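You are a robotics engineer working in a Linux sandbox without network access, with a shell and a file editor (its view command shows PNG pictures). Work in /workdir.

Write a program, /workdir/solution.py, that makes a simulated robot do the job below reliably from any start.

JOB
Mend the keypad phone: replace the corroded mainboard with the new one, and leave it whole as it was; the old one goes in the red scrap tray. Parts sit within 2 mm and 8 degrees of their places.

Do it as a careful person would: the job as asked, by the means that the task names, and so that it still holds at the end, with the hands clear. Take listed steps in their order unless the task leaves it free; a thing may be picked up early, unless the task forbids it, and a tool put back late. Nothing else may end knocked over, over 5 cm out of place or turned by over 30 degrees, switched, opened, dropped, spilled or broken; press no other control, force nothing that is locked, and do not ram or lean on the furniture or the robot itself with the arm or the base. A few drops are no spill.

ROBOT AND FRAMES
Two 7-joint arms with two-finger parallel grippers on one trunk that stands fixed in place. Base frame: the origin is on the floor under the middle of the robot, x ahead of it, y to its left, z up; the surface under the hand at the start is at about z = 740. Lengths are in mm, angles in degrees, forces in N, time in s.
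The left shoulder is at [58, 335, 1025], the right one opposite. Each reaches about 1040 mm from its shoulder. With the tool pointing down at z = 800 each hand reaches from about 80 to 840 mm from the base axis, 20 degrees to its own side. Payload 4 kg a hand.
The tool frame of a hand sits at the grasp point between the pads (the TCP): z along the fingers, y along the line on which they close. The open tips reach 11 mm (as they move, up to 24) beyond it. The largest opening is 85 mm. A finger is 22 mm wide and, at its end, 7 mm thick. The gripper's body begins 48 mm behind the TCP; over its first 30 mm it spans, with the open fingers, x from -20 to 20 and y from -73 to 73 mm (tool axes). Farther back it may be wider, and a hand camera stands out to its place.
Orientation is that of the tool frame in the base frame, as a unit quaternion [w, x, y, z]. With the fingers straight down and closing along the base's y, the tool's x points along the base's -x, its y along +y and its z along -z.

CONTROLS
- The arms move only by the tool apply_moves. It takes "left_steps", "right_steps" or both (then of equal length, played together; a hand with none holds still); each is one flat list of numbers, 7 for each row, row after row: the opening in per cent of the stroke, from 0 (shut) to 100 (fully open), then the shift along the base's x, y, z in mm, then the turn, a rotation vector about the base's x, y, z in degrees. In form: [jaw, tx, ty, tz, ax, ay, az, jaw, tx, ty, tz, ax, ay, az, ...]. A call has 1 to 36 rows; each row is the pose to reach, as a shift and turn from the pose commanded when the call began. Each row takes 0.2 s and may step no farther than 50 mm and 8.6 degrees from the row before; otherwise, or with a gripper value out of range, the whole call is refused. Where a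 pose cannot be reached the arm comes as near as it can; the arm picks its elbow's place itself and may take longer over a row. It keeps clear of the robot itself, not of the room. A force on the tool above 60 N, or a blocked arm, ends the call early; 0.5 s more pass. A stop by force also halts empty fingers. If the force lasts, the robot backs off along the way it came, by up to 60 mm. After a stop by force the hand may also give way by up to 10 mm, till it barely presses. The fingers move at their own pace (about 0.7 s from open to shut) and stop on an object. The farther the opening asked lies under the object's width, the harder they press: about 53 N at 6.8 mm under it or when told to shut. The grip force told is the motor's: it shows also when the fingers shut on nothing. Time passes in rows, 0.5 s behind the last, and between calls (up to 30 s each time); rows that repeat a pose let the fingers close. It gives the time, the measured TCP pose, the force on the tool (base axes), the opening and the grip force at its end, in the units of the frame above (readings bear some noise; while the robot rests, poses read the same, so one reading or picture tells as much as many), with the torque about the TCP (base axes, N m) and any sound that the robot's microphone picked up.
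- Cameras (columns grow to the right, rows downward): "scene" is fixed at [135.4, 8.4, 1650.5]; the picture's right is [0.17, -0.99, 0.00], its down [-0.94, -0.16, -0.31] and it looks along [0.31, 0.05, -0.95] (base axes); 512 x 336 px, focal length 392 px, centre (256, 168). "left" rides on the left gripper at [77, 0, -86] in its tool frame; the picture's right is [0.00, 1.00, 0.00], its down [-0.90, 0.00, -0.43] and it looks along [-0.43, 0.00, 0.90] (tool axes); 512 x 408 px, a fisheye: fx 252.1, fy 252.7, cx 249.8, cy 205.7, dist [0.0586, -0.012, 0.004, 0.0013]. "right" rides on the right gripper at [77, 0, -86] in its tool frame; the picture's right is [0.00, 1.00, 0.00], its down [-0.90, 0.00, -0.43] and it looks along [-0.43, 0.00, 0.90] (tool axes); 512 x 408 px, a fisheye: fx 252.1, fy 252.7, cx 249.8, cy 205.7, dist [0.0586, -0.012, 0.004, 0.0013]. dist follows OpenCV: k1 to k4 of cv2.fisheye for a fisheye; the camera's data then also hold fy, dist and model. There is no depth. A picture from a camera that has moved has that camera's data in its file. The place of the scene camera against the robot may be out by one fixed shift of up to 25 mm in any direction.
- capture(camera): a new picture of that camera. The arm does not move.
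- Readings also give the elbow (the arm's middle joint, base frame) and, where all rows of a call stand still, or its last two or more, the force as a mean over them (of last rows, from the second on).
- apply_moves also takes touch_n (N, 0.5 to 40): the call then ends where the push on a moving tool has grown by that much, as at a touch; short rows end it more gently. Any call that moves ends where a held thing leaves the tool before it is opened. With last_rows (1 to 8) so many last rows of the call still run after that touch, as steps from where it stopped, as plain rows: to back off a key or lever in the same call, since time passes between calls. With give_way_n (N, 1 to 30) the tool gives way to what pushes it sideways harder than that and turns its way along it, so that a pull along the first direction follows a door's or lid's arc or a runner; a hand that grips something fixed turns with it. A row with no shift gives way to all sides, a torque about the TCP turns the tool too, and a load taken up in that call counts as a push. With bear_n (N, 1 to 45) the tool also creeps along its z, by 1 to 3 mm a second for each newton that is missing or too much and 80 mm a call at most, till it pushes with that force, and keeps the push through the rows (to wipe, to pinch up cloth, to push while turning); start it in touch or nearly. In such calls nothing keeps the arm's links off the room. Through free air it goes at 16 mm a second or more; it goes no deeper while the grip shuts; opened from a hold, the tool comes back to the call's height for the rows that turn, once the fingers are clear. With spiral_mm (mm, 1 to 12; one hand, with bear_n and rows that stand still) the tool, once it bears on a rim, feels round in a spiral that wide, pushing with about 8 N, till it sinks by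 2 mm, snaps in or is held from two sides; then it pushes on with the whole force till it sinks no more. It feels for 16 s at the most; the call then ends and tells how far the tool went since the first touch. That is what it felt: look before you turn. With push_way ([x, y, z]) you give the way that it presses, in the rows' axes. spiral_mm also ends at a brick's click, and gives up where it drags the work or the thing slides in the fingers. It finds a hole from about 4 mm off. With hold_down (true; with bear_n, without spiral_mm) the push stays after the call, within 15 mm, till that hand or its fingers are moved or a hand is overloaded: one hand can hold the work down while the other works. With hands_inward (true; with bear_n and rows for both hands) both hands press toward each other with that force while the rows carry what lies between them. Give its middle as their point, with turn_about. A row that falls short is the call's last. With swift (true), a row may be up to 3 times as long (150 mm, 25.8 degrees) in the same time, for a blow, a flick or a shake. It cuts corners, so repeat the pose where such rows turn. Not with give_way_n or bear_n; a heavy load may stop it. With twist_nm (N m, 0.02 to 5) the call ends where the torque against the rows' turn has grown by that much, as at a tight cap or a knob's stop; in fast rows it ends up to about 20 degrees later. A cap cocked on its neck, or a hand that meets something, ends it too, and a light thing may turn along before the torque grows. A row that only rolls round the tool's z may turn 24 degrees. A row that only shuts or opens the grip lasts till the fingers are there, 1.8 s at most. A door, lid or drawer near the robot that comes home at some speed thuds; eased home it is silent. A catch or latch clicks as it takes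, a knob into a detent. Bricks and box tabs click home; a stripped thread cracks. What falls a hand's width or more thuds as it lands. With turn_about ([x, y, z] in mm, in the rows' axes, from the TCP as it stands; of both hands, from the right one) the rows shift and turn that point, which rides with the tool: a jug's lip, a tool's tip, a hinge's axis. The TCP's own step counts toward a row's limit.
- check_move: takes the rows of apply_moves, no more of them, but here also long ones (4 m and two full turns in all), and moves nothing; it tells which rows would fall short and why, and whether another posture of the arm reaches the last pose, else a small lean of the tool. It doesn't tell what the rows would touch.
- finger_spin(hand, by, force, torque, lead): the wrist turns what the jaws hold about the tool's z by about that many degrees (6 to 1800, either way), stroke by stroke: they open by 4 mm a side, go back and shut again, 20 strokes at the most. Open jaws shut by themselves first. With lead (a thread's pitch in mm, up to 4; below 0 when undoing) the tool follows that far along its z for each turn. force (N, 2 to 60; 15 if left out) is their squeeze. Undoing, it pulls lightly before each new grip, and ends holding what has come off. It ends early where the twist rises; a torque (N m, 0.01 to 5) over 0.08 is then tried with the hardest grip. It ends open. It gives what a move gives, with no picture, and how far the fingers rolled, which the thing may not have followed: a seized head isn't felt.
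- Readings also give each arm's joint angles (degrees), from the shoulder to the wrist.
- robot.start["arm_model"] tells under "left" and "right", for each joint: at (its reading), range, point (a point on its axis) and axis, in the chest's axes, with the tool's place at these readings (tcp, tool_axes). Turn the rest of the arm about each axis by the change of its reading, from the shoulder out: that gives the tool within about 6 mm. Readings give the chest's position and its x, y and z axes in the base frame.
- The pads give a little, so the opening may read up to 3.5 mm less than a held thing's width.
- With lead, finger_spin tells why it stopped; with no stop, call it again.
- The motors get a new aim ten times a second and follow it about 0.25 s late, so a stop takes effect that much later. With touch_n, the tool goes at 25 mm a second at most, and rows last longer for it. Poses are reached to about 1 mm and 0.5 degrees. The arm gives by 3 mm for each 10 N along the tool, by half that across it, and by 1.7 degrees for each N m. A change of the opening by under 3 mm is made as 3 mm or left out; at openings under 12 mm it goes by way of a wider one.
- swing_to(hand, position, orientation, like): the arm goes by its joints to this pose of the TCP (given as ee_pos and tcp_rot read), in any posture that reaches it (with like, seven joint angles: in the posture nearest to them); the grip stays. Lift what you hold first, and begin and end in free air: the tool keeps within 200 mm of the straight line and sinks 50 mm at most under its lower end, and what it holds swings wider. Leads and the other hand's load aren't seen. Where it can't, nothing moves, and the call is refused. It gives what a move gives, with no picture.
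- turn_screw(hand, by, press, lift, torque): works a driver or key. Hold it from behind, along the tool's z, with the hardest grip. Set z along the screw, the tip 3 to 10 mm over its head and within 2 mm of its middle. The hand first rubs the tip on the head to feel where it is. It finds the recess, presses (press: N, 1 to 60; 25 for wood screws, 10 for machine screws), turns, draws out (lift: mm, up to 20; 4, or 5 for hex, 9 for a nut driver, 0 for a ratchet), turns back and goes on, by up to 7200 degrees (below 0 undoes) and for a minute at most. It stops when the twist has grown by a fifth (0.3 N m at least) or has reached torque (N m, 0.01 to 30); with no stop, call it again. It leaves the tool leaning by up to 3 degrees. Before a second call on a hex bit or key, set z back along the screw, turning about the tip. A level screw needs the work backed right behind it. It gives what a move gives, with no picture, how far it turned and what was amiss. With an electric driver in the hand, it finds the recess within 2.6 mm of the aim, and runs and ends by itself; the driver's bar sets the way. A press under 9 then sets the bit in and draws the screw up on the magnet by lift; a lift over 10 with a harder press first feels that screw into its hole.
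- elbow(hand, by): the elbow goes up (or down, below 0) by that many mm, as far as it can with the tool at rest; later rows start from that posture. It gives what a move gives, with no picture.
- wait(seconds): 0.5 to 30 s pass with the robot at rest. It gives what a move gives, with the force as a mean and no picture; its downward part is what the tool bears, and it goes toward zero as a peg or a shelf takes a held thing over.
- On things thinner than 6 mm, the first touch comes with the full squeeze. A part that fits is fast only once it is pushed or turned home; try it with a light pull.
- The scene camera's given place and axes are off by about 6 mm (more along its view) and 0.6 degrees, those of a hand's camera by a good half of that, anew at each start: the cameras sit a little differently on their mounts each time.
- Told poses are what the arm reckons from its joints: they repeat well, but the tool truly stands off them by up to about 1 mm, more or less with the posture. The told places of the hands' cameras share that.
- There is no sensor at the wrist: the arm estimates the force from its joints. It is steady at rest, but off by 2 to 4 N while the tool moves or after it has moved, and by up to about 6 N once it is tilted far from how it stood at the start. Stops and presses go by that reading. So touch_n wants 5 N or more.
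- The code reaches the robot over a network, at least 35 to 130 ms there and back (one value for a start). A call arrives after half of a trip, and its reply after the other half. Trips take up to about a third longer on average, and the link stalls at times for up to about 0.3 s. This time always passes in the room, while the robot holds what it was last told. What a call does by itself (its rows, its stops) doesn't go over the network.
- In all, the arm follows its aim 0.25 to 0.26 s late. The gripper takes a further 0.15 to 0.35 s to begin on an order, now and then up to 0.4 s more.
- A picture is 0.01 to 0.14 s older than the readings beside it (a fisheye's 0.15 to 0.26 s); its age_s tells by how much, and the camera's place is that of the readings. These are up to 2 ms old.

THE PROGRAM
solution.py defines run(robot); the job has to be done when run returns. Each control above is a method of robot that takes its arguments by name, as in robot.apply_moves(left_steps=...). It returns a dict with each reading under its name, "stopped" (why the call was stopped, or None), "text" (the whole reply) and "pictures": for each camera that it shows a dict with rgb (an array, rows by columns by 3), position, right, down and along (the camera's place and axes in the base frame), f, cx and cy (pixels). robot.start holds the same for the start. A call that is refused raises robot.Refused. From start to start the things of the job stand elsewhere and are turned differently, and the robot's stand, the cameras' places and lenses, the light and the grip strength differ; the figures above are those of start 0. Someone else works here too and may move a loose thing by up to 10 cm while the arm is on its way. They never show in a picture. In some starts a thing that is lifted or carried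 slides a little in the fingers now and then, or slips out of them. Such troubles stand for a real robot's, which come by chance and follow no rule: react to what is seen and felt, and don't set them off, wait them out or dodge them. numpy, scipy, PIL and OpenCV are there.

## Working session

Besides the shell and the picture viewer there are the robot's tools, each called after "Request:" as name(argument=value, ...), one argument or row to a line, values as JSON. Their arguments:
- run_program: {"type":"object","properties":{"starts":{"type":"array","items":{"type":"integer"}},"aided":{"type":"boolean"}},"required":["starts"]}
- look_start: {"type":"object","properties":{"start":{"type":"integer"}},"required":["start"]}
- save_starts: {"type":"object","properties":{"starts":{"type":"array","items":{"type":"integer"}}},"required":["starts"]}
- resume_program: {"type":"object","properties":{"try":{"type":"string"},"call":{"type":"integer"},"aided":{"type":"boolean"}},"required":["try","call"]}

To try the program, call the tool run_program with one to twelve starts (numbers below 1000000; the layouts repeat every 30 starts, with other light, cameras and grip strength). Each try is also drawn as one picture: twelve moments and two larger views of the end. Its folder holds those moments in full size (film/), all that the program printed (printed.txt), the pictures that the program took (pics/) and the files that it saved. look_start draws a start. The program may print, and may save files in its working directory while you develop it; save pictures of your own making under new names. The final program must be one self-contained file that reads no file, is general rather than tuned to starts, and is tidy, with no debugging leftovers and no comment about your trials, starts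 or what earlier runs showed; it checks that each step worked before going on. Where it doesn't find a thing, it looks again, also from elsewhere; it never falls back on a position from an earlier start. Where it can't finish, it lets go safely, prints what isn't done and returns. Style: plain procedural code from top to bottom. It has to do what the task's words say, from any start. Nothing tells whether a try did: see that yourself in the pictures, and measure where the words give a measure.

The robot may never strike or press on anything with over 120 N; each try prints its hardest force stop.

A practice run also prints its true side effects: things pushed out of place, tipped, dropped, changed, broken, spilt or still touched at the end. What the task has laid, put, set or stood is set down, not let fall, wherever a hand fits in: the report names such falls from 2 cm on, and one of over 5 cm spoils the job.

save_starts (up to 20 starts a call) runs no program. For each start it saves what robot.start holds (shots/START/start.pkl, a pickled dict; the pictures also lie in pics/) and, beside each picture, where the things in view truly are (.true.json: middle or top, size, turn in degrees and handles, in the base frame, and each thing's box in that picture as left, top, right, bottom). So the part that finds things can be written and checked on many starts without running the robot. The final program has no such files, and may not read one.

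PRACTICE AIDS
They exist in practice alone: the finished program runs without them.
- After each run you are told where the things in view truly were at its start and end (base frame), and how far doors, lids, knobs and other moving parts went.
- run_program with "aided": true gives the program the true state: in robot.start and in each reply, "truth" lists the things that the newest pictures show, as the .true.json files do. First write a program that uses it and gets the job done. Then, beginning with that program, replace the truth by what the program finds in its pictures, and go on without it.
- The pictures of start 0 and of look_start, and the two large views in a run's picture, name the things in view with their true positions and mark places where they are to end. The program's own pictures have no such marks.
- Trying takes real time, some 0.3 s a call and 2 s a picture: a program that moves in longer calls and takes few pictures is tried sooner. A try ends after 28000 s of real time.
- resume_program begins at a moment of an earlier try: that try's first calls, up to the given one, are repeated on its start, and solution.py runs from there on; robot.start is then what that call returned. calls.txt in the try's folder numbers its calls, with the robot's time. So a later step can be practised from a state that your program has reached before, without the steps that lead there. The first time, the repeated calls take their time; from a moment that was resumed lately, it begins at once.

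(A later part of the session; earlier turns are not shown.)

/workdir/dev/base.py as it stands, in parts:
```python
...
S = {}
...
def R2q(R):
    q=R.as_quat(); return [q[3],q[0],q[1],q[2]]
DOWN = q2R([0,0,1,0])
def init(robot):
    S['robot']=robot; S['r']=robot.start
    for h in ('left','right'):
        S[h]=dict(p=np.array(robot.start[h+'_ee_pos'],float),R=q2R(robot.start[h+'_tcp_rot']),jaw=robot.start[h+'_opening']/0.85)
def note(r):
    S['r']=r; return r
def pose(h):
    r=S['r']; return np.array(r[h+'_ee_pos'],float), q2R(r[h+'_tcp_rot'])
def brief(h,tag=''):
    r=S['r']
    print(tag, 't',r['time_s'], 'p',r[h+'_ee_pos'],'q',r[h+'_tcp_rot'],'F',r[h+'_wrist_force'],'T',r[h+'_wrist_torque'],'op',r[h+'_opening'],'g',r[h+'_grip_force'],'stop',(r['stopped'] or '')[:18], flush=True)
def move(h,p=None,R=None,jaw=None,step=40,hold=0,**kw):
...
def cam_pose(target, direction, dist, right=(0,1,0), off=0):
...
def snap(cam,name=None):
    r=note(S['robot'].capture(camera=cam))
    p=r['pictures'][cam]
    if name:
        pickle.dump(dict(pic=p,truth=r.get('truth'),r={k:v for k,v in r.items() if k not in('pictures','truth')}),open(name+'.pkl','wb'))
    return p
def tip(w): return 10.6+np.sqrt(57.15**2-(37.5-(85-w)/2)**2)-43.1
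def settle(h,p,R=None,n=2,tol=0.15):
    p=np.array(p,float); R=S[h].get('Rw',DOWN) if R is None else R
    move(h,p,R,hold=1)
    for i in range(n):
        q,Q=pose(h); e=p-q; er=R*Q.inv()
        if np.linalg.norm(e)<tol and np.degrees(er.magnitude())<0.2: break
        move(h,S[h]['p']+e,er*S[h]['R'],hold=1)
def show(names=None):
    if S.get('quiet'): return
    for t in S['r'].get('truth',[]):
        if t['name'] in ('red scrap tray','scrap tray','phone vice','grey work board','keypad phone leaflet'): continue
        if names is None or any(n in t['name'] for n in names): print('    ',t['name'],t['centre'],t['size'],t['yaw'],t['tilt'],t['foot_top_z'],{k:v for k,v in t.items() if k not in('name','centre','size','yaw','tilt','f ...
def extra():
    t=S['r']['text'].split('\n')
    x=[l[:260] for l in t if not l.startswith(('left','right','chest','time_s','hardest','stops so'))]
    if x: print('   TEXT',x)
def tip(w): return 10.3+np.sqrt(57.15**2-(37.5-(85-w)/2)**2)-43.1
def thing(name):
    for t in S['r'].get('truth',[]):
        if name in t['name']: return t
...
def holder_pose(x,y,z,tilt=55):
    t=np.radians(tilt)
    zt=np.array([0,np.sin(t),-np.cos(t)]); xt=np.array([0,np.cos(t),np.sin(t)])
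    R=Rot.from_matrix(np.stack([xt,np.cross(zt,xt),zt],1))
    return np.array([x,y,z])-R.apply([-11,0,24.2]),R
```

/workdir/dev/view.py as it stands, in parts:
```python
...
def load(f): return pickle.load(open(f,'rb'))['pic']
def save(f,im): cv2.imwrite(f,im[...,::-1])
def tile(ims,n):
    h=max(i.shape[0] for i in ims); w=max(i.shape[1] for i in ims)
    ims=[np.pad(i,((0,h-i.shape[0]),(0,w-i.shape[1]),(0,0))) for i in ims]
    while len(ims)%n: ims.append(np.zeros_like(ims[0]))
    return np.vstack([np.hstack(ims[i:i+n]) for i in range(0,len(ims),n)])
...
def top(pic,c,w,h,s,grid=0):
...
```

Request:
resume_program(
  try="006_start0",
  call=116,
)

```text
start 0: the program ran to its end; ended at 127 s after 3 calls; force stops 0; side effects: none; picture: runs/008_start0/film.png
truly, at the start (base frame, mm): new mainboard middle [485.0, 0.0, 756.0], turned -90.0 degrees; front shell middle [430.0, 115.0, 763.0], turned -90.0 degrees; mid frame middle [430.0, 115.0, 769.0], turned -90.0 degrees; battery cover middle [405.0, 115.0, 777.0], turned -90.0 degrees; camera cover middle [467.0, 115.0, 777.0], turned -90.0 degrees; red scrap tray top [385.0, -120.0, 750.0], turned -90.0 degrees; scrap tray middle [385.0, -120.0, 755.0], turned -90.0 degrees; phone vice middle [430.0, 115.0, 754.0], turned -90.0 degrees; grey work board middle [430.0, 115.0, 747.0], turned -90.0 degrees; keypad phone leaflet middle [722.0, 77.0, 873.0], turned -95.0 degrees
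truly, at the end (base frame, mm): new mainboard middle [485.0, 0.0, 756.0], turned -90.0 degrees; small camera middle [477.0, 115.0, 771.0], turned -90.0 degrees; slim battery middle [350.0, 345.0, 757.0], turned -90.0 degrees; ringer middle [360.0, 405.0, 757.0], turned -90.0 degrees; front shell middle [430.0, 115.0, 763.0], turned -90.0 degrees; mid frame middle [430.0, 115.0, 769.0], turned -90.0 degrees; battery cover middle [480.0, 310.0, 750.0], turned -90.0 degrees; camera cover middle [480.0, 230.0, 750.0], turned -90.0 degrees; red scrap tray top [385.0, -120.0, 750.0], turned -90.0 degrees; phone vice middle [430.0, 115.0, 754.0], turned -90.0 degrees; grey work board middle [430.0, 115.0, 747.0], turned -90.0 degrees; keypad phone leaflet middle [722.0, 77.0, 873.0], turned -95.0 degrees; scrap tray middle [385.0, -120.0, 755.0], turned -90.0 degrees
[-90.7, 12.3, -92.4, 105.4, 12.7, 75.5, 175.0] [47.1, -413.1, 1437.0] [350.0, -379.8, 1050.1]
every row is in reach ['stopped', 'text', 'every row is in reach', 'pictures']
['time_s: 126.7', 'right_ee_pos: [390.5, -263.5, 992.8]', 'right_tcp_rot: [-0.123, 0.255, 0.951, 0.12]', 'right_wrist_force: [1.6, -1.9, -0.2]', 'right_wrist_torque: [0.09, 0.3, 0.23]', 'right_opening: 0.0', 'right_grip_force: 40.3', 'right_joint angles: [-47.3, 26.5, -61.9, 101.9, 4.5, 71.2, 135.1]', 'right_elbow: [177.1, -470.1, 1404.1]', "right joints allow a turn about the tool's z of: [340.0, -110.0]", 'the right upper arm leant on something, up to 62 N', 'chest position: [-0.1, 0.0, 1024.7]', 'chest axes: [[1.0, 0.0, 0.0], [0.0, 1.0, 0.0], [0.0, 0.0, 1.0]]', 'hardest press of base, trunk or arm so far: 61 N', 'stops so far: 1', 'stopped in row 7 (right hand): the arm was blocked (upper arm on something outside); the commanded pose is now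 the measured one']
```

View /workdir/runs/008_start0/film.png

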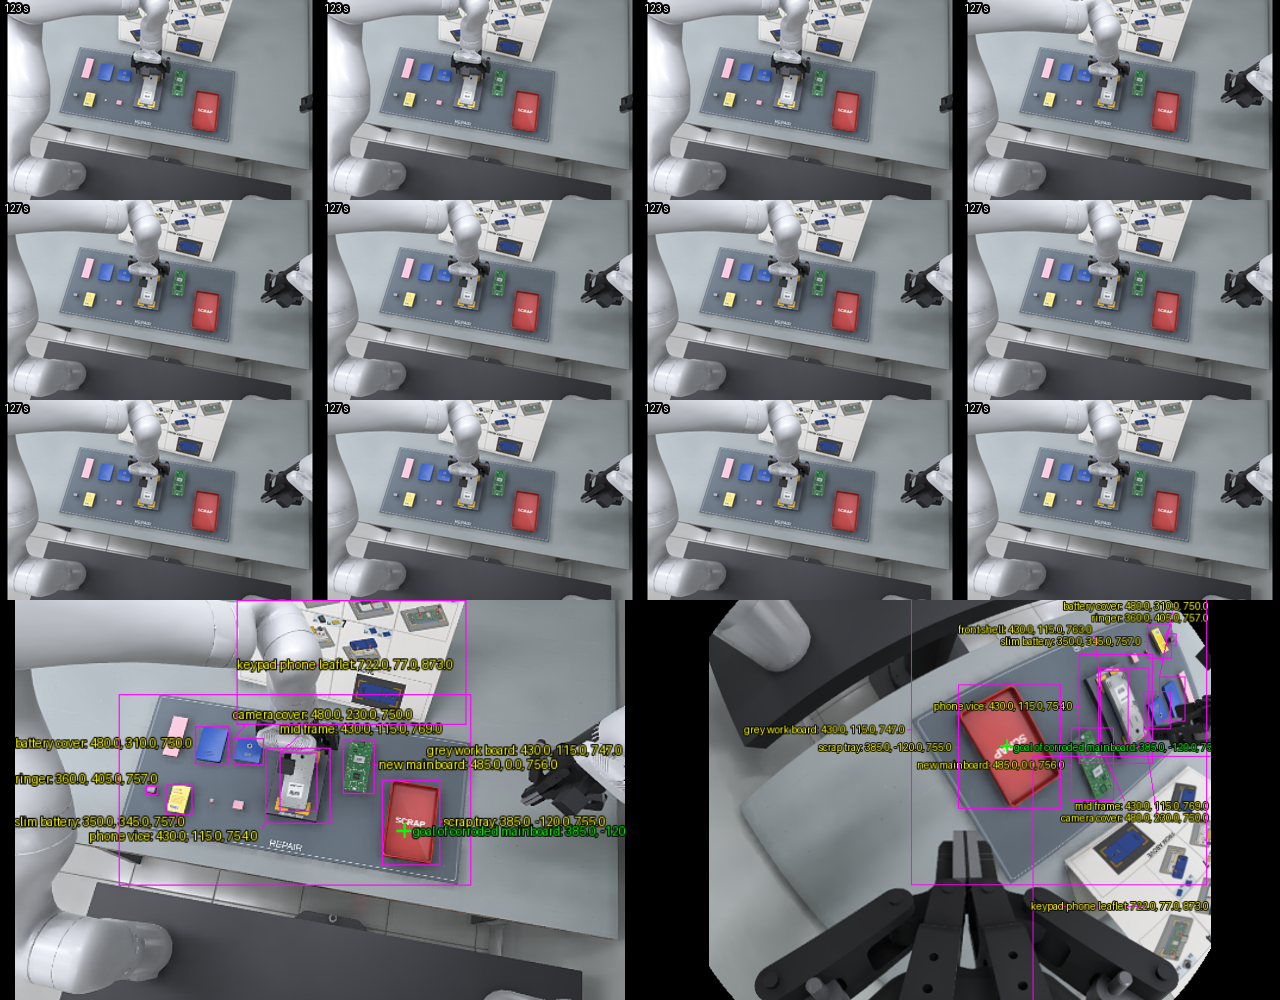

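```bash
cd /workdir; python3 -c "
import sys; sys.path.insert(0,'dev')
from view import *
ims=[]
for i in (0,1,3,7,9,13,16,22):
    s=pickle.load(open(f'shots/{i}/start.pkl','rb'))
    im=top(s['pictures']['scene'],(500,0,740),1800,1000,0.42,200); cv2.putText(im,f'{i} '+str(s['right_elbow'])+str(s['left_elbow']),(200,400),0,0.5,(255,0,0)); ims.append(im)
save('pics/a.png',tile(ims,2))
for i in range(30):
    s=pickle.load(open(f'shots/{i}/start.pkl','rb')); print(s['right_elbow'][1],end=' ')
"
```

```text
-341.9 -273.9 -248.9 -298.1 -338.0 -328.9 -315.0 -436.0 -301.1 -354.1 -366.0 -257.9 -291.0 -267.1 -280.1 -235.0 -364.1 -307.0 -318.8 -235.0 -345.9 -354.0 -315.9 -337.1 -426.1 -276.8 -252.0 -319.9 -268.0 -294.2 
```

View /workdir/pics/a.png

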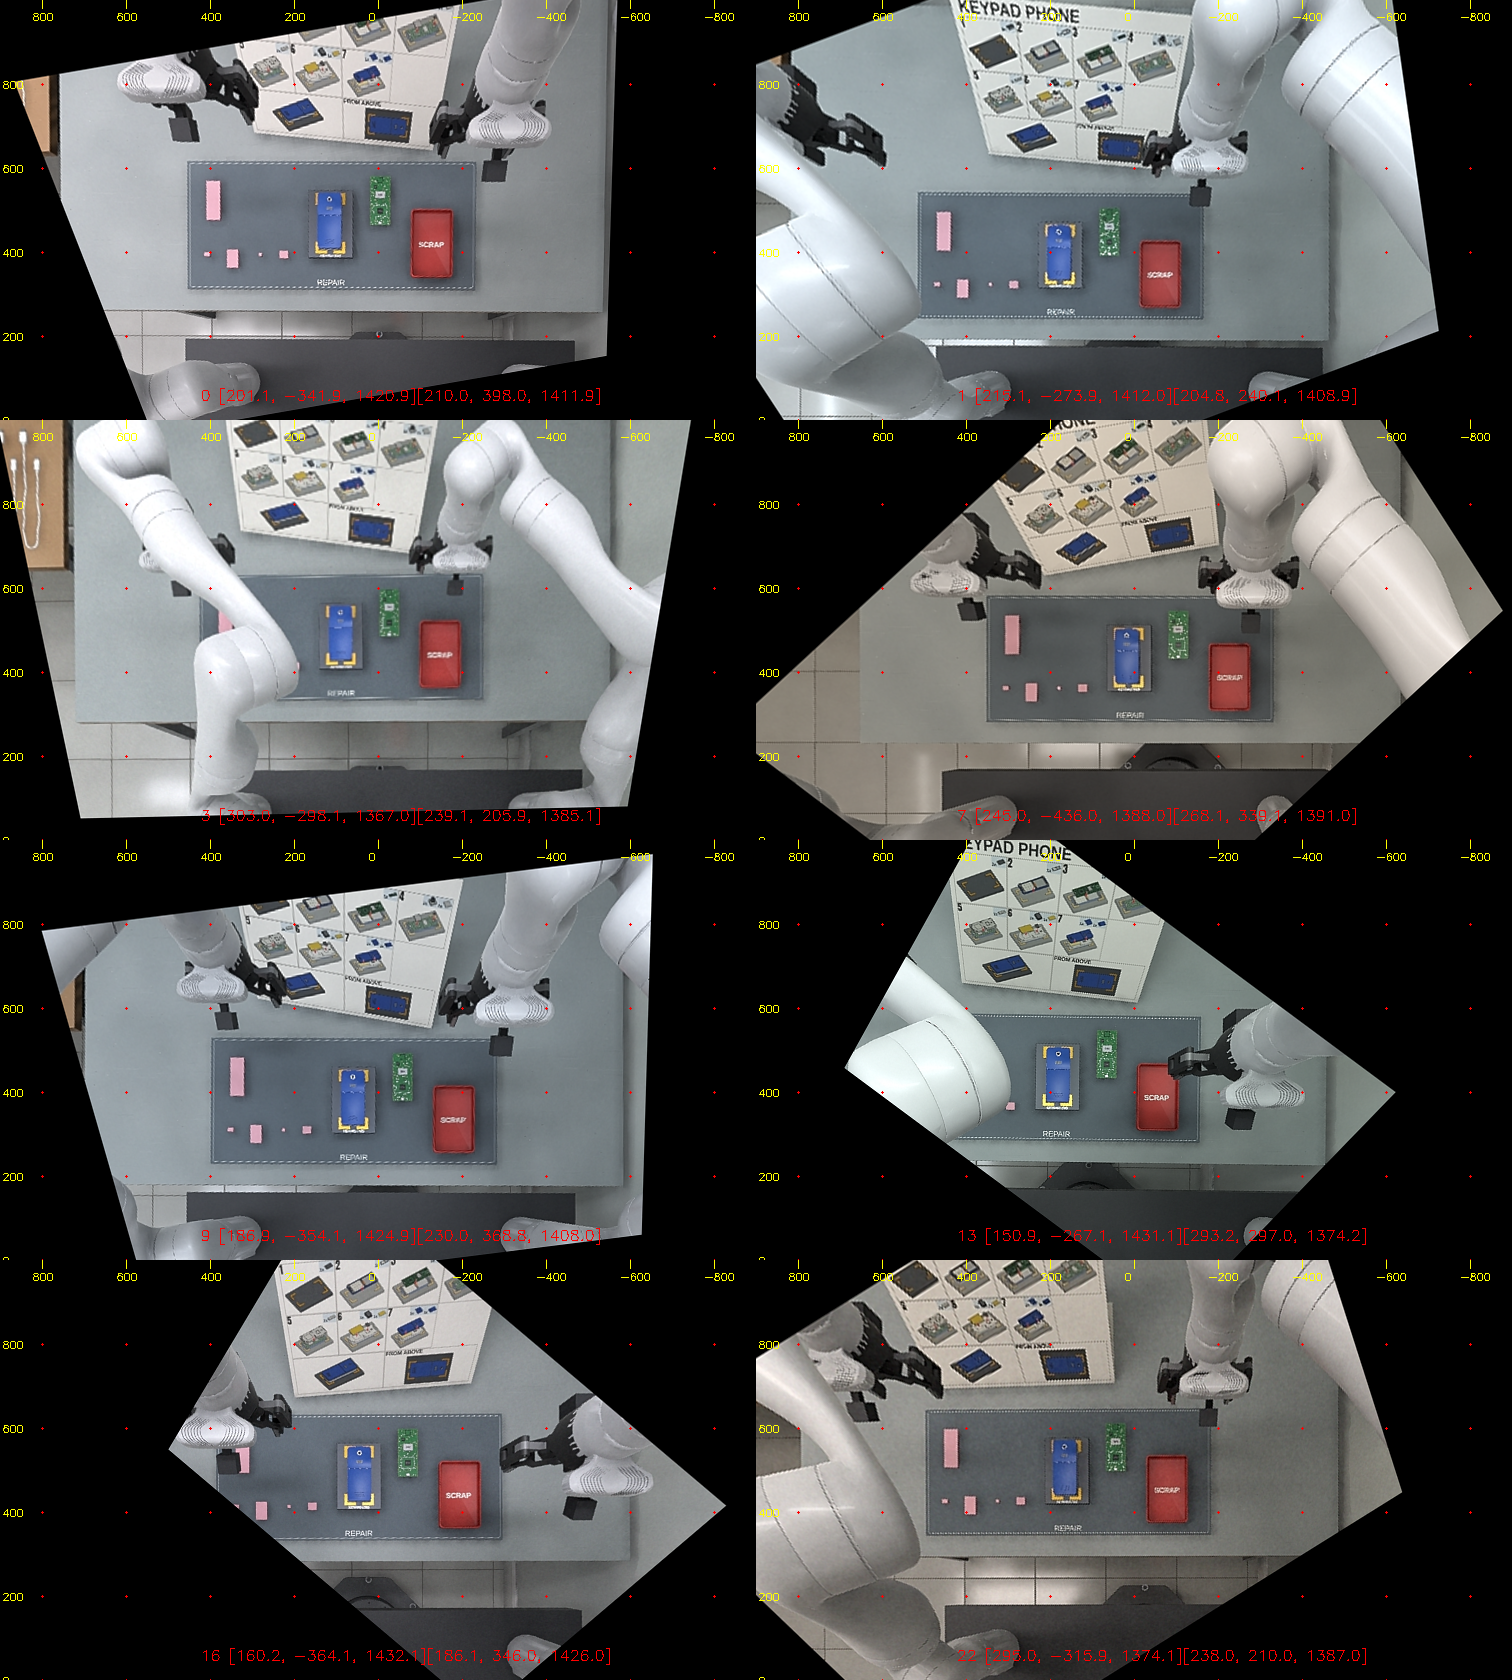

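```bash
cd /workdir; cat > dev/e7.py <<'EOF'
def el(tag):
    r=S['r']; print(tag,'R',np.round(r['right_ee_pos']),'elbow',np.round(r['right_elbow']),np.round(r['right_joint angles']),'Lelbow',np.round(r['left_elbow']),(r['stopped'] or '')[:60])
def run(robot):
    init(robot); S['quiet']=1
    V=np.array(thing('phone vice')['centre'],float); V[2]=0; print('wall',V[1]-640)
    h='left'; el('start')
    move(h,V+[0,0,830],DOWN,jaw=62/.85,hold=1); el('left in')
    p,R=holder_pose(*(V+[32,-44,758]))
    p0,R0=S['right']['p'],S['right']['R']; p1=p+[0,-150,120]
    rv=(R*R0.inv()).as_rotvec()
    for f in (.25,.5,.75,1):
        move('right',p0+(p1-p0)*f,Rot.from_rotvec(rv*f)*R0,jaw=0); el(f)
    move('right',p+[0,-40,15],hold=1); el('near')
    move('right',p+[0,0,8],step=10,hold=1); el('at'); brief('right'); extra()
    move('right',p+[0,-150,120]); el('back')
EOF
cat dev/base.py dev/e7.py > solution.py
```

```text
(no output)
```

Request:
run_program(
  starts=[1,7],
  aided=true,
)

```text
start 1: the program ran to its end; ended at 14 s after 8 calls; force stops 0; side effects: none; picture: runs/009_start1/film.png
truly, at the start (base frame, mm): new mainboard middle [435.0, 50.0, 756.0], turned -90.0 degrees; front shell middle [380.0, 165.0, 763.0], turned -90.0 degrees; mid frame middle [380.0, 165.0, 769.0], turned -90.0 degrees; battery cover middle [355.0, 165.0, 777.0], turned -90.0 degrees; camera cover middle [417.0, 165.0, 777.0], turned -90.0 degrees; red scrap tray top [335.0, -70.0, 750.0], turned -90.0 degrees; scrap tray middle [335.0, -70.0, 755.0], turned -90.0 degrees; keypad phone leaflet middle [700.0, 119.0, 873.0], turned -95.0 degrees; phone vice middle [380.0, 165.0, 754.0], turned -90.0 degrees; grey work board middle [380.0, 165.0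, 747.0], turned -90.0 degrees
truly, at the end (base frame, mm): new mainboard middle [435.0, 50.0, 756.0], turned -90.0 degrees; front shell middle [380.0, 165.0, 763.0], turned -90.0 degrees; mid frame middle [380.0, 165.0, 769.0], turned -90.0 degrees; battery cover middle [355.0, 165.0, 777.0], turned -90.0 degrees; camera cover middle [417.0, 165.0, 777.0], turned -90.0 degrees; red scrap tray top [335.0, -70.0, 750.0], turned -90.0 degrees; phone vice middle [380.0, 165.0, 754.0], turned -90.0 degrees; grey work board middle [380.0, 165.0, 747.0], turned -90.0 degrees; scrap tray middle [335.0, -70.0, 755.0], turned -90.0 degrees; keypad phone leaflet middle [700.0, 119.0, 873.0], turned -95.0 degrees
wall -475.0
start R [ 454.  -77. 1049.] elbow [ 215. -274. 1412.] [ 22.  23. -17.  78.   7.  80. 142.] Lelbow [ 205.  240. 1409.] 
left in R [ 454.  -77. 1049.] elbow [ 215. -274. 1412.] [ 22.  23. -17.  78.   7.  80. 142.] Lelbow [ 160.   80. 1348.] 
0.25 R [ 443.  -68. 1012.] elbow [ 234. -292. 1406.] [ 14.  25. -16.  83.  -9.  74. 133.] Lelbow [ 160.   80. 1348.] 
0.5 R [432. -60. 975.] elbow [ 248. -317. 1401.] [  6.  27. -16.  94. -25.  64. 129.] Lelbow [ 160.   80. 1348.] 
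0.75 R [423. -51. 938.] elbow [ 268. -345. 1390.] [ -3.  30. -18. 108. -45.  53. 133.] Lelbow [ 160.   80. 1348.] 
1 R [412. -42. 900.] elbow [ 308. -393. 1359.] [-13.  38. -25. 124. -74.  41. 150.] Lelbow [ 160.   80. 1348.] 
near R [412.  68. 796.] elbow [ 398. -285. 1272.] [   9.   54.  -19.  119. -106.   38.  175.] Lelbow [ 160.   80. 1348.] 
at R [411. 107. 789.] elbow [ 395. -245. 1264.] [  15.   56.  -18.  116. -110.   38.  175.] Lelbow [ 160.   80. 1348.] 
 t 12.2 p [411.4, 107.4, 788.9] q [-0.326, 0.626, 0.628, 0.327] F [-0.3, -1.4, 1.1] T [-0.13, -0.22, 0.01] op 0.0 g 30.4 stop 
back R [412. -43. 900.] elbow [ 303. -352. 1368.] [ -4.  36. -13. 124. -78.  49. 153.] Lelbow [ 160.   80. 1348.]

start 7: the program ran to its end; ended at 14 s after 8 calls; force stops 0; side effects: none; picture: runs/009_start7/film.png
truly, at the start (base frame, mm): new mainboard middle [485.0, -100.0, 756.0], turned -90.0 degrees; front shell middle [430.0, 15.0, 763.0], turned -90.0 degrees; mid frame middle [430.0, 15.0, 769.0], turned -90.0 degrees; battery cover middle [405.0, 15.0, 777.0], turned -90.0 degrees; camera cover middle [467.0, 15.0, 777.0], turned -90.0 degrees; red scrap tray top [385.0, -220.0, 750.0], turned -90.0 degrees; phone vice middle [430.0, 15.0, 754.0], turned -90.0 degrees; grey work board middle [430.0, 15.0, 747.0], turned -90.0 degrees; scrap tray middle [385.0, -220.0, 755.0], turned -90.0 degrees; keypad phone leaflet middle [759.0, 28.0, 873.0], turned -80.0 degrees
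truly, at the end (base frame, mm): new mainboard middle [485.0, -100.0, 756.0], turned -90.0 degrees; front shell middle [430.0, 15.0, 763.0], turned -90.0 degrees; mid frame middle [430.0, 15.0, 769.0], turned -90.0 degrees; battery cover middle [405.0, 15.0, 777.0], turned -90.0 degrees; camera cover middle [467.0, 15.0, 777.0], turned -90.0 degrees; red scrap tray top [385.0, -220.0, 750.0], turned -90.0 degrees; phone vice middle [430.0, 15.0, 754.0], turned -90.0 degrees; grey work board middle [430.0, 15.0, 747.0], turned -90.0 degrees; scrap tray middle [385.0, -220.0, 755.0], turned -90.0 degrees; keypad phone leaflet middle [759.0, 28.0, 873.0], turned -80.0 degrees
wall -625.0
start R [ 489. -238. 1048.] elbow [ 245. -436. 1388.] [-27.  31. -66.  83.  28.  84. 142.] Lelbow [ 268.  339. 1391.] 
left in R [ 488. -239. 1048.] elbow [ 245. -436. 1388.] [-27.  31. -66.  83.  28.  84. 142.] Lelbow [ 319.  229. 1341.] 
0.25 R [ 482. -228. 1011.] elbow [ 270. -464. 1364.] [-30.  37. -62.  83.  18.  80. 130.] Lelbow [ 319.  230. 1341.] 
0.5 R [ 475. -216.  974.] elbow [ 277. -504. 1341.] [-37.  42. -60.  89.   6.  71. 119.] Lelbow [ 319.  230. 1341.] 
0.75 R [ 469. -205.  937.] elbow [ 276. -552. 1309.] [-44.  48. -58.  98.  -4.  59. 112.] Lelbow [ 319.  230. 1341.] 
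1 R [ 462. -186.  916.] elbow [ 273. -570. 1297.] [-47.  50. -56. 107. -14.  47. 112.] Lelbow [ 319.  230. 1341.] stopped in row 4 (right hand): the arm was blocked (upper ar
near R [462. -82. 796.] elbow [ 383. -533. 1202.] [-31.  66. -51. 110. -13.  22. 113.] Lelbow [ 319.  230. 1341.] 
at R [462. -43. 789.] elbow [ 404. -504. 1193.] [-26.  67. -51. 110. -13.  18. 111.] Lelbow [ 319.  230. 1341.] 
 t 11.8 p [461.7, -42.6, 789.0] q [-0.3, 0.585, 0.691, 0.301] F [-1.3, 0.6, -0.8] T [0.01, -0.35, -0.07] op 0.0 g 44.1 stop 
back R [ 462. -185.  895.] elbow [ 282. -576. 1284.] [-47.  53. -55. 108. -13.  43. 112.] Lelbow [ 319.  230. 1341.] stopped in row 5 (right hand): the arm was blocked; the comm
```

```bash
cd /workdir; cat > dev/kin.py <<'EOF'
import numpy as np, pickle
from scipy.spatial.transform import Rotation as Rot
from scipy.optimize import least_squares
def fk(m,q,chest=np.array([0,0,1024.8])):
    R=Rot.identity(); t=np.zeros(3); pts=[]
    for a,p,ax,qi in zip(m['at'],m['point'],m['axis'],q):
        p=np.array(p); pts.append(R.apply(p)+t+chest)
        r=Rot.from_rotvec(np.array(ax)*np.radians(qi-a)); t=t+R.apply(p-r.apply(p)); R=R*r
    return R.apply(m['tcp'])+t+chest, R*Rot.from_matrix(np.array(m['tool_axes']).T), np.array(pts)
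def ik(m,p,R,q0,j3=0):
    def f(q):
        a,b,_=fk(m,q); return np.r_[a-p,(b*R.inv()).as_rotvec()*300,(q[2]-j3)*1]
    s=least_squares(f,q0); return s.x,s.cost
def holder(p,tilt,yaw):
    t=np.radians(tilt)
    zt=np.array([0,np.sin(t),-np.cos(t)]); xt=np.array([0,np.cos(t),np.sin(t)])
    R=Rot.from_euler('z',-yaw,degrees=True)*Rot.from_matrix(np.stack([xt,np.cross(zt,xt),zt],1))
    return np.array(p)-R.apply([-11,0,24.2]),R
DOWN=Rot.from_quat([0,1,0,0])
EOF
python3 -c "
import sys; sys.path.insert(0,'dev')
from kin import *
np.set_printoptions(suppress=True,precision=0,linewidth=200)
m=pickle.load(open('shots/0/start.pkl','rb'))['arm_model']['right']
for yaw in (-20,0,25):
  for V in ((380,165),(480,165),(430,15),(380,65)):
    p,R=holder([V[0]+(32 if yaw<=0 else -32),V[1]-44,758],55,yaw)
    q,c=ik(m,p,R,[15,56,0,116,-110,38,175]); q2,c=ik(m,p+[0,-130,130],R,q)
    print(yaw,V,q,fk(m,q)[2][3],q2,fk(m,q2)[2][3],fk(m,q2)[2][5])
for V in ((380,165),(480,165),(430,15),(380,65)):
    q,c=ik(m,np.array([V[0]+40,V[1]-430,1000]),DOWN,m['at']); print('park',V,q,fk(m,q)[2][3])
m=pickle.load(open('shots/0/start.pkl','rb'))['arm_model']['left']
for V in ((380,165),(480,165),(430,15),(380,65)):
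  for d in ((0,0),(-45,-235),(-70,290)):
    q,c=ik(m,np.array([V[0]+d[0],V[1]+d[1],790]),DOWN,m['at']); print('left',V,d,q,fk(m,q)[2][3])
for i in range(30):
    s=pickle.load(open(f'shots/{i}/start.pkl','rb')); print(np.array(s['left_joint angles']),np.array(s['right_joint angles']),end='\n' if i%2 else '  |  ')
"
```

```text
-20 (380, 165) [ 24.  58.   0.  98. -78.  57. 151.] [ 389. -188. 1246.] [  9.  40.   0. 105. -60.  68. 143.] [ 328. -294. 1347.] [ 503. -260. 1088.]
-20 (480, 165) [ 20.  65.   0.  76. -66.  63. 135.] [ 420. -204. 1203.] [  7.  49.  -0.  84. -56.  75. 132.] [ 375. -296. 1302.] [ 603. -260. 1088.]
-20 (430, 15) [  6.  59.   0.  96. -62.  65. 153.] [ 419. -300. 1242.] [ -9.  44.   0.  95. -46.  80. 145.] [ 349. -383. 1326.] [ 553. -410. 1088.]
-20 (380, 65) [ 13.  57.   0. 104. -71.  59. 158.] [ 405. -259. 1256.] [ -4.  40.   0. 106. -51.  73. 148.] [ 327. -354. 1349.] [ 503. -360. 1088.]
0 (380, 165) [  27.   55.   -0.  116. -111.   51.  169.] [ 367. -176. 1268.] [  9.  33.   0. 123. -82.  55. 151.] [ 289. -301. 1377.] [ 412. -276. 1088.]
0 (480, 165) [ 22.  58.   0.  97. -93.  50. 150.] [ 394. -201. 1245.] [  7.  40.   0. 104. -73.  58. 138.] [ 332. -304. 1345.] [ 512. -276. 1088.]
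0 (430, 15) [  5.  55.   0. 114. -87.  55. 167.] [ 403. -307. 1267.] [-14.  37.   0. 113. -60.  67. 148.] [ 306. -395. 1360.] [ 462. -426. 1088.]
0 (380, 65) [  13.   54.    0.  122. -101.   54.  175.] [ 393. -257. 1272.] [ -8.  33.   0. 124. -68.  61. 153.] [ 287. -366. 1377.] [ 412. -376. 1088.]
25 (380, 165) [  50.   55.   -0.  138. -167.   68.  184.] [ 287.  -69. 1264.] [  24.   26.    0.  153. -138.   54.  179.] [ 231. -260. 1403.] [ 235. -251. 1088.]
25 (480, 165) [  37.   54.   -0.  125. -152.   54.  179.] [ 334. -129. 1273.] [  16.   29.    0.  136. -121.   46.  164.] [ 259. -279. 1392.] [ 335. -251. 1088.]
25 (430, 15) [  14.   58.   -0.  145. -138.   71.  199.] [ 407. -246. 1247.] [-18.  27.  -0. 145. -91.  54. 170.] [ 241. -393. 1400.] [ 285. -401. 1088.]
25 (380, 65) [  32.   61.    0.  150. -153.   82.  197.] [ 377. -141. 1228.] [  -7.   26.   -0.  156. -109.   56.  182.] [ 243. -358. 1403.] [ 235. -351. 1088.]
park (380, 165) [ 10.  11.  -0. 103.   0.  66. 170.] [ 139. -322. 1438.]
park (480, 165) [  8.  23.   0.  85.   0.  71. 172.] [ 226. -312. 1411.]
park (430, 15) [-12.  18.  -0.  94.   0.  68. 192.] [ 183. -361. 1426.]
park (380, 65) [ -6.  10.   0. 104.   0.  66. 186.] [ 134. -343. 1439.]
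left (380, 165) (0, 0) [ 27.  32.  -0. 122.   0.  26. 153.] [ 260.  234. 1382.]
left (380, 165) (-45, -235) [ 55.  42.  -0.  98.  -0.  41. 125.] [ 224.  102. 1338.]
left (380, 165) (-70, 290) [-27.  27.   0. 137.   0.  17. 207.] [ 226.  420. 1401.]
left (480, 165) (0, 0) [ 21.  39.   0. 105.  -0.  36. 159.] [ 308.  239. 1352.]
left (480, 165) (-45, -235) [ 47.  48.   0.  83.  -0.  49. 133.] [ 278.  107. 1307.]
left (480, 165) (-70, 290) [-20.  33.   0. 120.   0.  27. 200.] [ 272.  412. 1379.]
left (430, 15) (0, 0) [ 40.  42.   0.  97.  -0.  41. 140.] [ 278.  153. 1338.]
left (430, 15) (-45, -235) [ 59.  59.   0.  59.  -0.  63. 121.] [ 248.   24. 1244.]
left (430, 15) (-70, 290) [  4.  28.  -0. 133.   0.  19. 176.] [ 257.  320. 1396.]
left (380, 65) (0, 0) [ 39.  36.  -0. 112.   0.  32. 141.] [ 254.  177. 1365.]
left (380, 65) (-45, -235) [ 61.  50.  -0.  78.  -0.  52. 119.] [ 221.   50. 1294.]
left (380, 65) (-70, 290) [ -6.  25.   0. 142.   0.  13. 186.] [ 238.  354. 1405.]
[-22.  24. -50.  80.  18.  84. 152.] [ -2.  20. -41.  83.  13.  81. 141.]  |  [  35.   23.   76.   86.  -22.   88. -140.] [ 22.  23. -17.  78.   7.  80. 142.]
[   4.   36.   46.   72.  -25.   82. -141.] [ 25.  29. -17.  81.   8.  71. 137.]  |  [  37.   30.   69.   82.  -28.   86. -149.] [  9.  36. -33.  71.  19.  78. 140.]
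[  22.   30.   42.   80.  -20.   78. -160.] [ -0.  33. -40.  75.  21.  79. 141.]  |  [-49.  40. -76.  89.  39.  82. 151.] [  3.  22. -37.  84.  13.  79. 139.]
[-23.  20. -42.  92.  14.  73. 159.] [  8.  22. -32.  82.  12.  79. 139.]  |  [ -1.  30. -33.  80.  16.  75. 146.] [-27.  31. -66.  83.  28.  84. 142.]
[  35.   25.   58.   82.  -22.   85. -157.] [  8.  36. -33.  72.  19.  78. 140.]  |  [-11.  25. -36.  88.  15.  72. 153.] [ -7.  18. -44.  84.  13.  82. 143.]
[  32.   28.   60.   94.  -26.   73. -147.] [ -7.  33. -45.  81.  23.  76. 141.]  |  [-31.  24. -58.  85.  20.  82. 152.] [ 26.  25. -13.  80.   6.  75. 141.]
[138. -50.  83.  96.  50.  91. 123.] [ 17.  22. -23.  74.   8.  85. 141.]  |  [  10.   33.   49.   78.  -25.   79. -141.] [ 38.  15.  -6.  83.   2.  82. 137.]
[  34.   30.   68.   88.  -28.   81. -145.] [ 20.  24. -21.  76.   8.  82. 140.]  |  [  33.   35.   70.   87.  -33.   82. -142.] [ 42.  21.  -4.  89.   2.  70. 134.]
[ -5.  18. -21.  83.   6.  80. 163.] [-15.  15. -47.  87.  11.  83. 147.]  |  [140. -48.  84.  92.  48.  93. 125.] [  7.  34. -32.  70.  17.  81. 142.]
[-24.  21. -48.  80.  15.  86. 156.] [  4.  34. -34.  74.  19.  78. 142.]  |  [  10.   15.   32.   93.   -8.   74. -156.] [ 43.  20.  -2.  88.   1.  71. 135.]
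[ -1.  15. -32.  85.   8.  82. 149.] [ -4.  19. -42.  82.  12.  84. 142.]  |  [ -8.  28. -41.  77.  18.  82. 148.] [ -8.  19. -44.  88.  13.  78. 143.]
[  36.   30.   66.   81.  -27.   86. -152.] [  5.  34. -35.  73.  19.  78. 141.]  |  [  27.   31.   59.   82.  -26.   82. -148.] [ -0.  20. -38.  86.  12.  78. 142.]
[-10.  24. -35.  86.  14.  74. 154.] [-23.  33. -60.  88.  29.  76. 140.]  |  [-55.  33. -91.  91.  33.  89. 144.] [ 19.  25. -22.  80.   9.  77. 139.]
[-38.  25. -66.  86.  23.  84. 151.] [ 39.  18.  -6.  88.   2.  74. 135.]  |  [  29.   25.   60.   81.  -22.   86. -151.] [  4.  34. -34.  75.  19.  77. 142.]
[  28.   18.   40.   94.  -12.   72. -165.] [ 35.  16.  -9.  84.   2.  80. 136.]  |  [-47.  24. -74.  86.  24.  88. 153.] [ 15.  22. -24.  78.   9.  82. 141.]
```

```bash
cd /workdir; cat >> dev/base.py <<'EOF'
WORK=Rot.from_quat([1,0,0,0])
def holder(p,tilt=55,yaw=-15):
    t=np.radians(tilt)
    zt=np.array([0,np.sin(t),-np.cos(t)]); xt=np.array([0,np.cos(t),np.sin(t)])
    R=Rot.from_euler('z',-yaw,degrees=True)*Rot.from_matrix(np.stack([xt,np.cross(zt,xt),zt],1))
    return np.array(p,float)-R.apply([-11,0,24.2]),R
def swing(h,p,R,like):
    r=note(S['robot'].swing_to(hand=h,position=list(map(float,p)),orientation=list(map(float,R2q(R))),like=like))
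    S[h]['p'],S[h]['R']=pose(h); extra()
def turn_left():
    sg=1 if S['r']['left_joint angles'][6]>0 else -1
    for a in (90,180): move('left',R=Rot.from_euler('z',sg*a,degrees=True)*DOWN)
    S['left']['Rw']=WORK
def hold_on(V,dx):
    p,R=holder(V+[dx,-46,758])
    move('right',p+[0,-35,25],R,jaw=0); move('right',p+[0,0,4],R,step=15,hold=1)
    r=note(S['robot'].apply_moves(right_steps=[0,0,0,0,0,0,0]*8,bear_n=25,push_way=[0,0,-1],hold_down=True)); brief('right','hold'); extra()
    S['right']['p']=pose('right')[0]-[0,0,5]
def hold_off(V):
    p,R=holder(V+[10,-46,758]); S['right']['p'],S['right']['R']=pose('right')
    move('right',S['right']['p']+[0,-10,20],step=10); move('right',p+[0,-110,110],R)
def survey(h,tag,V):
    move(h,V+[-20,0,830],WORK,jaw=100,hold=2); snap(h,tag+'_a')
    p,R=cam_pose(V+[0,0,770],(0,-0.6,-1),140,right=(0,-1,0),off=10)
    move(h,p,R,hold=2); snap(h,tag+'_b')
    move(h,V+[-30,0,850],WORK)
def take(h,V,x,w,ztip,tag,dx=None,clear=8,squeeze=6,up=14,y=0):
    move(h,V+[x,y,830],WORK,jaw=(w+clear)/.85,hold=1)
    z=ztip+tip(w)
    move(h,V+[x,y,z+8],hold=1)
    settle(h,V+[x,y,z])
    move(h,jaw=max(0,w-squeeze)/.85,hold=5); brief(h,tag+' grip'); extra(); snap(h,tag+'_grip')
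    if dx is not None: hold_on(V,dx)
    for i in range(up):
        move(h,S[h]['p']+[0,0,1.0],hold=1); print('%.1f %.0f'%(pose(h)[0][2]-z,S['r'][h+'_wrist_force'][2]),end=' | '); extra()
        if pose(h)[0][2]>z+3 and S['r'][h+'_wrist_force'][2]>-4: break
    move(h,V+[x,y,840],hold=1); snap(h,tag+'_held')
    if dx is not None: hold_off(V)
    return z
def put(h,V,x,y,z,w,tag):
    move(h,V+[x,y,840],WORK); move(h,V+[x,y,z+4],hold=1)
    move(h,V+[x,y,z-4],step=1,touch_n=5); print(tag,'put expected %.1f'%z,pose(h)[0])
    move(h,jaw=(w+8)/.85,hold=3); 
    move(h,V+[x,y,840],hold=1); snap(h,tag+'_put')
EOF
cat > dev/e8.py <<'EOF'
def run(robot):
    init(robot); h='left'
    V=np.array(thing('phone vice')['centre'],float); V[2]=0
    p,R=holder(V+[10,-46,758]); swing('right',p+[0,-110,110],R,[5,40,0,105,-60,68,143]); print(S['r']['right_elbow'],S['r']['right_joint angles'])
    move('right',jaw=0)
    turn_left(); print(S['r']['left_joint angles'])
    move(h,V+[-20,0,880],WORK,hold=1)
    z=take(h,V,-25,54,774.7,'door',10); put(h,V,50,195,z-27,54,'door')
    z=take(h,V,37,54,774.7,'cap',3); put(h,V,50,115,z-27,54,'cap')
    z=take(h,V,-26,36,775.6,'bat'); put(h,V,-80,230,z-19,36,'bat')
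    z=take(h,V,27,18,775.2,'ringer'); put(h,V,-70,290,z-19,18,'ringer')
    z=take(h,V,0,54,766,'frame',34,squeeze=9,up=22); show(['frame','shell']); put(h,V,55,275,z-17,54,'frame')
    survey(h,'s5',V); show(); print(S['r']['right_elbow'],S['r']['left_elbow'])
EOF
cat dev/base.py dev/e8.py > solution.py
```

```text
(no output)
```

Request:
run_program(
  starts=[0],
  aided=true,
)

```text
start 0: the program crashed; ended at 34 s after 22 calls; force stops 0; side effects: kp vice is still touched; kp door is still touched; picture: runs/010_start0/film.png
truly, at the start (base frame, mm): new mainboard middle [485.0, 0.0, 756.0], turned -90.0 degrees; front shell middle [430.0, 115.0, 763.0], turned -90.0 degrees; mid frame middle [430.0, 115.0, 769.0], turned -90.0 degrees; battery cover middle [405.0, 115.0, 777.0], turned -90.0 degrees; camera cover middle [467.0, 115.0, 777.0], turned -90.0 degrees; red scrap tray top [385.0, -120.0, 750.0], turned -90.0 degrees; scrap tray middle [385.0, -120.0, 755.0], turned -90.0 degrees; phone vice middle [430.0, 115.0, 754.0], turned -90.0 degrees; grey work board middle [430.0, 115.0, 747.0], turned -90.0 degrees; keypad phone leaflet middle [722.0, 77.0, 873.0], turned -95.0 degrees
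truly, at the end (base frame, mm): new mainboard middle [485.0, 0.0, 755.0], turned -90.0 degrees; slim battery middle [404.0, 116.0, 775.0], turned -90.0 degrees; front shell middle [430.0, 116.0, 762.0], turned -90.0 degrees; mid frame middle [430.0, 116.0, 768.0], turned -90.0 degrees; battery cover middle [405.0, 115.0, 823.0], turned -90.0 degrees; camera cover middle [467.0, 116.0, 776.0], turned -90.0 degrees; red scrap tray top [385.0, -120.0, 749.0], turned -90.0 degrees; phone vice middle [430.0, 116.0, 753.0], turned -90.0 degrees; grey work board middle [430.0, 115.0, 747.0], turned -90.0 degrees; scrap tray middle [385.0, -120.0, 754.0], turned -90.0 degrees; keypad phone leaflet middle [722.0, 77.0, 873.0], turned -95.0 degrees
[345.0, -325.0, 1333.9] [2.1, 42.7, -2.5, 105.5, -60.4, 65.0, 145.0]
[2.3, 17.4, -12.1, 81.1, 3.6, 82.0, -14.6]
door grip t 21.6 p [404.8, 115.3, 794.4] q [0.001, 1.0, 0.0, -0.001] F [-0.3, -2.0, 0.6] T [0.2, 0.34, 0.18] op 53.9 g 31.0 stop 
hold t 26.5 p [443.4, 55.7, 779.7] q [-0.373, 0.535, 0.701, 0.287] F [-2.5, -7.7, 25.3] T [-0.03, 0.33, 0.55] op 0.0 g 42.8 stop 
-0.7 -3 | -0.7 -6 | -0.7 -9 | -0.7 -11 | 4.6 1 |    TEXT ['heard: pop']
Traceback (most recent call last):
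  File "solution.py", line 152, in run
    z=take(h,V,-25,54,774.7,'door',10); put(h,V,50,195,z-27,54,'door')
  File "solution.py", line 138, in take
    if dx is not None: hold_off(V)
                       ~~~~~~~~^^^
  File "solution.py", line 120, in hold_off
    p,R=holder(V+[10,-46,758]); S['right']['p'],S['right']['R']=pose('right')
                                                                ~~~~^^^^^^^^^
  File "solution.py", line 15, in pose
    r=S['r']; return np.array(r[h+'_ee_pos'],float), q2R(r[h+'_tcp_rot'])
                              ~^^^^^^^^^^^^^
KeyError: 'right_ee_pos'
```

```bash
cd /workdir; python3 - <<'EOF'
s=open('dev/base.py').read()
s=s.replace("    S['r']=r; return r","    S['r']={**S['r'],**r}; return r").replace("bear_n=25","bear_n=18")
s=s.replace("r={k:v for k,v in r.items() if k not in('pictures','truth')}","r={k:v for k,v in S['r'].items() if k not in('pictures','truth')}")
open('dev/base.py','w').write(s)
EOF
cat dev/base.py dev/e8.py > solution.py
```

```text
(no output)
```

Request:
run_program(
  starts=[0],
  aided=true,
)

```text
start 0: the program ran to its end; ended at 157 s after 125 calls; force stops 0; side effects: none; picture: runs/011_start0/film.png
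truly, at the start (base frame, mm): new mainboard middle [485.0, 0.0, 756.0], turned -90.0 degrees; front shell middle [430.0, 115.0, 763.0], turned -90.0 degrees; mid frame middle [430.0, 115.0, 769.0], turned -90.0 degrees; battery cover middle [405.0, 115.0, 777.0], turned -90.0 degrees; camera cover middle [467.0, 115.0, 777.0], turned -90.0 degrees; red scrap tray top [385.0, -120.0, 750.0], turned -90.0 degrees; scrap tray middle [385.0, -120.0, 755.0], turned -90.0 degrees; phone vice middle [430.0, 115.0, 754.0], turned -90.0 degrees; grey work board middle [430.0, 115.0, 747.0], turned -90.0 degrees; keypad phone leaflet middle [722.0, 77.0, 873.0], turned -95.0 degrees
truly, at the end (base frame, mm): new mainboard middle [485.0, 1.0, 756.0], turned -90.0 degrees; slim battery middle [351.0, 345.0, 757.0], turned -90.0 degrees; ringer middle [360.0, 405.0, 757.0], turned -90.0 degrees; front shell middle [486.0, 389.0, 759.0], turned -90.0 degrees; mid frame middle [486.0, 389.0, 765.0], turned -90.0 degrees; battery cover middle [481.0, 310.0, 750.0], turned -90.0 degrees; camera cover middle [480.0, 230.0, 750.0], turned -90.0 degrees; red scrap tray top [385.0, -119.0, 750.0], turned -90.0 degrees; phone vice middle [431.0, 117.0, 754.0], turned -90.0 degrees; grey work board middle [430.0, 116.0, 747.0], turned -90.0 degrees; scrap tray middle [385.0, -119.0, 755.0], turned -90.0 degrees; keypad phone leaflet middle [722.0, 77.0, 873.0], turned -95.0 degrees
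[345.0, -325.0, 1333.9] [2.1, 42.7, -2.5, 105.5, -60.4, 65.0, 145.0]
[2.3, 17.4, -12.1, 81.1, 3.6, 82.0, -14.6]
door grip t 21.6 p [404.8, 115.3, 794.4] q [0.001, 1.0, 0.0, -0.001] F [-0.3, -2.0, 0.6] T [0.2, 0.34, 0.18] op 53.9 g 31.0 stop 
hold t 26.4 p [443.1, 55.1, 779.7] q [-0.371, 0.537, 0.702, 0.286] F [-1.7, -5.8, 18.5] T [0.02, 0.35, 0.43] op 0.0 g 42.7 stop 
-0.6 -2 | -0.6 -6 | -0.6 -9 | -0.6 -12 | 3.4 2 |    TEXT ['heard: pop']
door put expected 767.6 [480.5 309.8 767.2]
cap grip t 53.9 p [467.1, 115.5, 795.0] q [-0.002, 1.0, 0.0, -0.001] F [1.0, 0.9, 1.7] T [0.48, 0.23, -0.01] op 53.9 g 31.1 stop 
hold t 58.6 p [436.1, 49.6, 779.3] q [-0.363, 0.546, 0.703, 0.275] F [-4.6, -15.7, 18.5] T [-0.36, 0.12, 0.39] op 0.0 g 42.6 stop 
-0.1 2 | -0.1 -1 | 0.1 -3 | 0.1 -5 | 0.1 -8 | 0.1 -10 | -0.1 -12 | 8.2 2 |    TEXT ['heard: pop, pop']
cap put expected 767.6 [479.6 230.1 768.4]
bat grip t 84.6 p [403.7, 116.3, 798.9] q [-0.003, 1.0, 0.001, 0.0] F [0.0, 2.6, 1.4] T [0.08, 0.1, 0.18] op 36.0 g 30.8 stop 
0.7 1 | 1.6 1 | 2.8 1 | 3.7 1 | bat put expected 779.5 [350.4 344.8 778.4]
ringer grip t 106.1 p [457.3, 116.3, 799.4] q [-0.003, 1.0, 0.002, 0.0] F [-0.3, 2.2, 2.3] T [0.12, -0.03, 0.1] op 17.8 g 31.2 stop 
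1.3 2 | 1.9 2 | 2.8 2 | 3.7 2 | ringer put expected 780.4 [360.3 405.1 779.1]
frame grip t 128.4 p [430.3, 116.4, 785.6] q [-0.003, 1.0, 0.002, 0.0] F [1.4, 1.3, 2.9] T [0.25, 0.15, 0.03] op 53.9 g 42.2 stop 
hold t 133.2 p [467.8, 59.4, 780.2] q [-0.369, 0.538, 0.703, 0.283] F [-3.5, -10.0, 17.9] T [-0.11, 0.13, 0.3] op 0.0 g 42.9 stop 
-0.3 2 | 0.5 2 | 2.0 1 | 3.2 1 |      front shell [429.0, 115.0, 817.0] [54.0, 124.0, 10.0] -90.0 0 [812.0, 822.0] {}
     mid frame [429.0, 115.0, 823.0] [54.0, 124.0, 12.0] -90.0 0 [817.0, 829.0] {}
frame put expected 768.9 [485.3 389.2 779.7]
     new mainboard [485.0, 1.0, 756.0] [46.0, 112.0, 5.0] -90.0 0 [754.0, 759.0] {}
     front shell [486.0, 389.0, 759.0] [54.0, 124.0, 10.0] -90.0 0 [754.0, 764.0] {}
     mid frame [486.0, 389.0, 765.0] [54.0, 124.0, 12.0] -90.0 0 [759.0, 771.0] {}
     battery cover [481.0, 310.0, 750.0] [54.0, 74.0, 8.0] -90.0 0 [746.0, 754.0] {}
     camera cover [480.0, 230.0, 750.0] [54.0, 50.0, 8.0] -90.0 0 [746.0, 754.0] {}
[349.2, -327.0, 1331.0] [239.0, 247.1, 1396.8]
```

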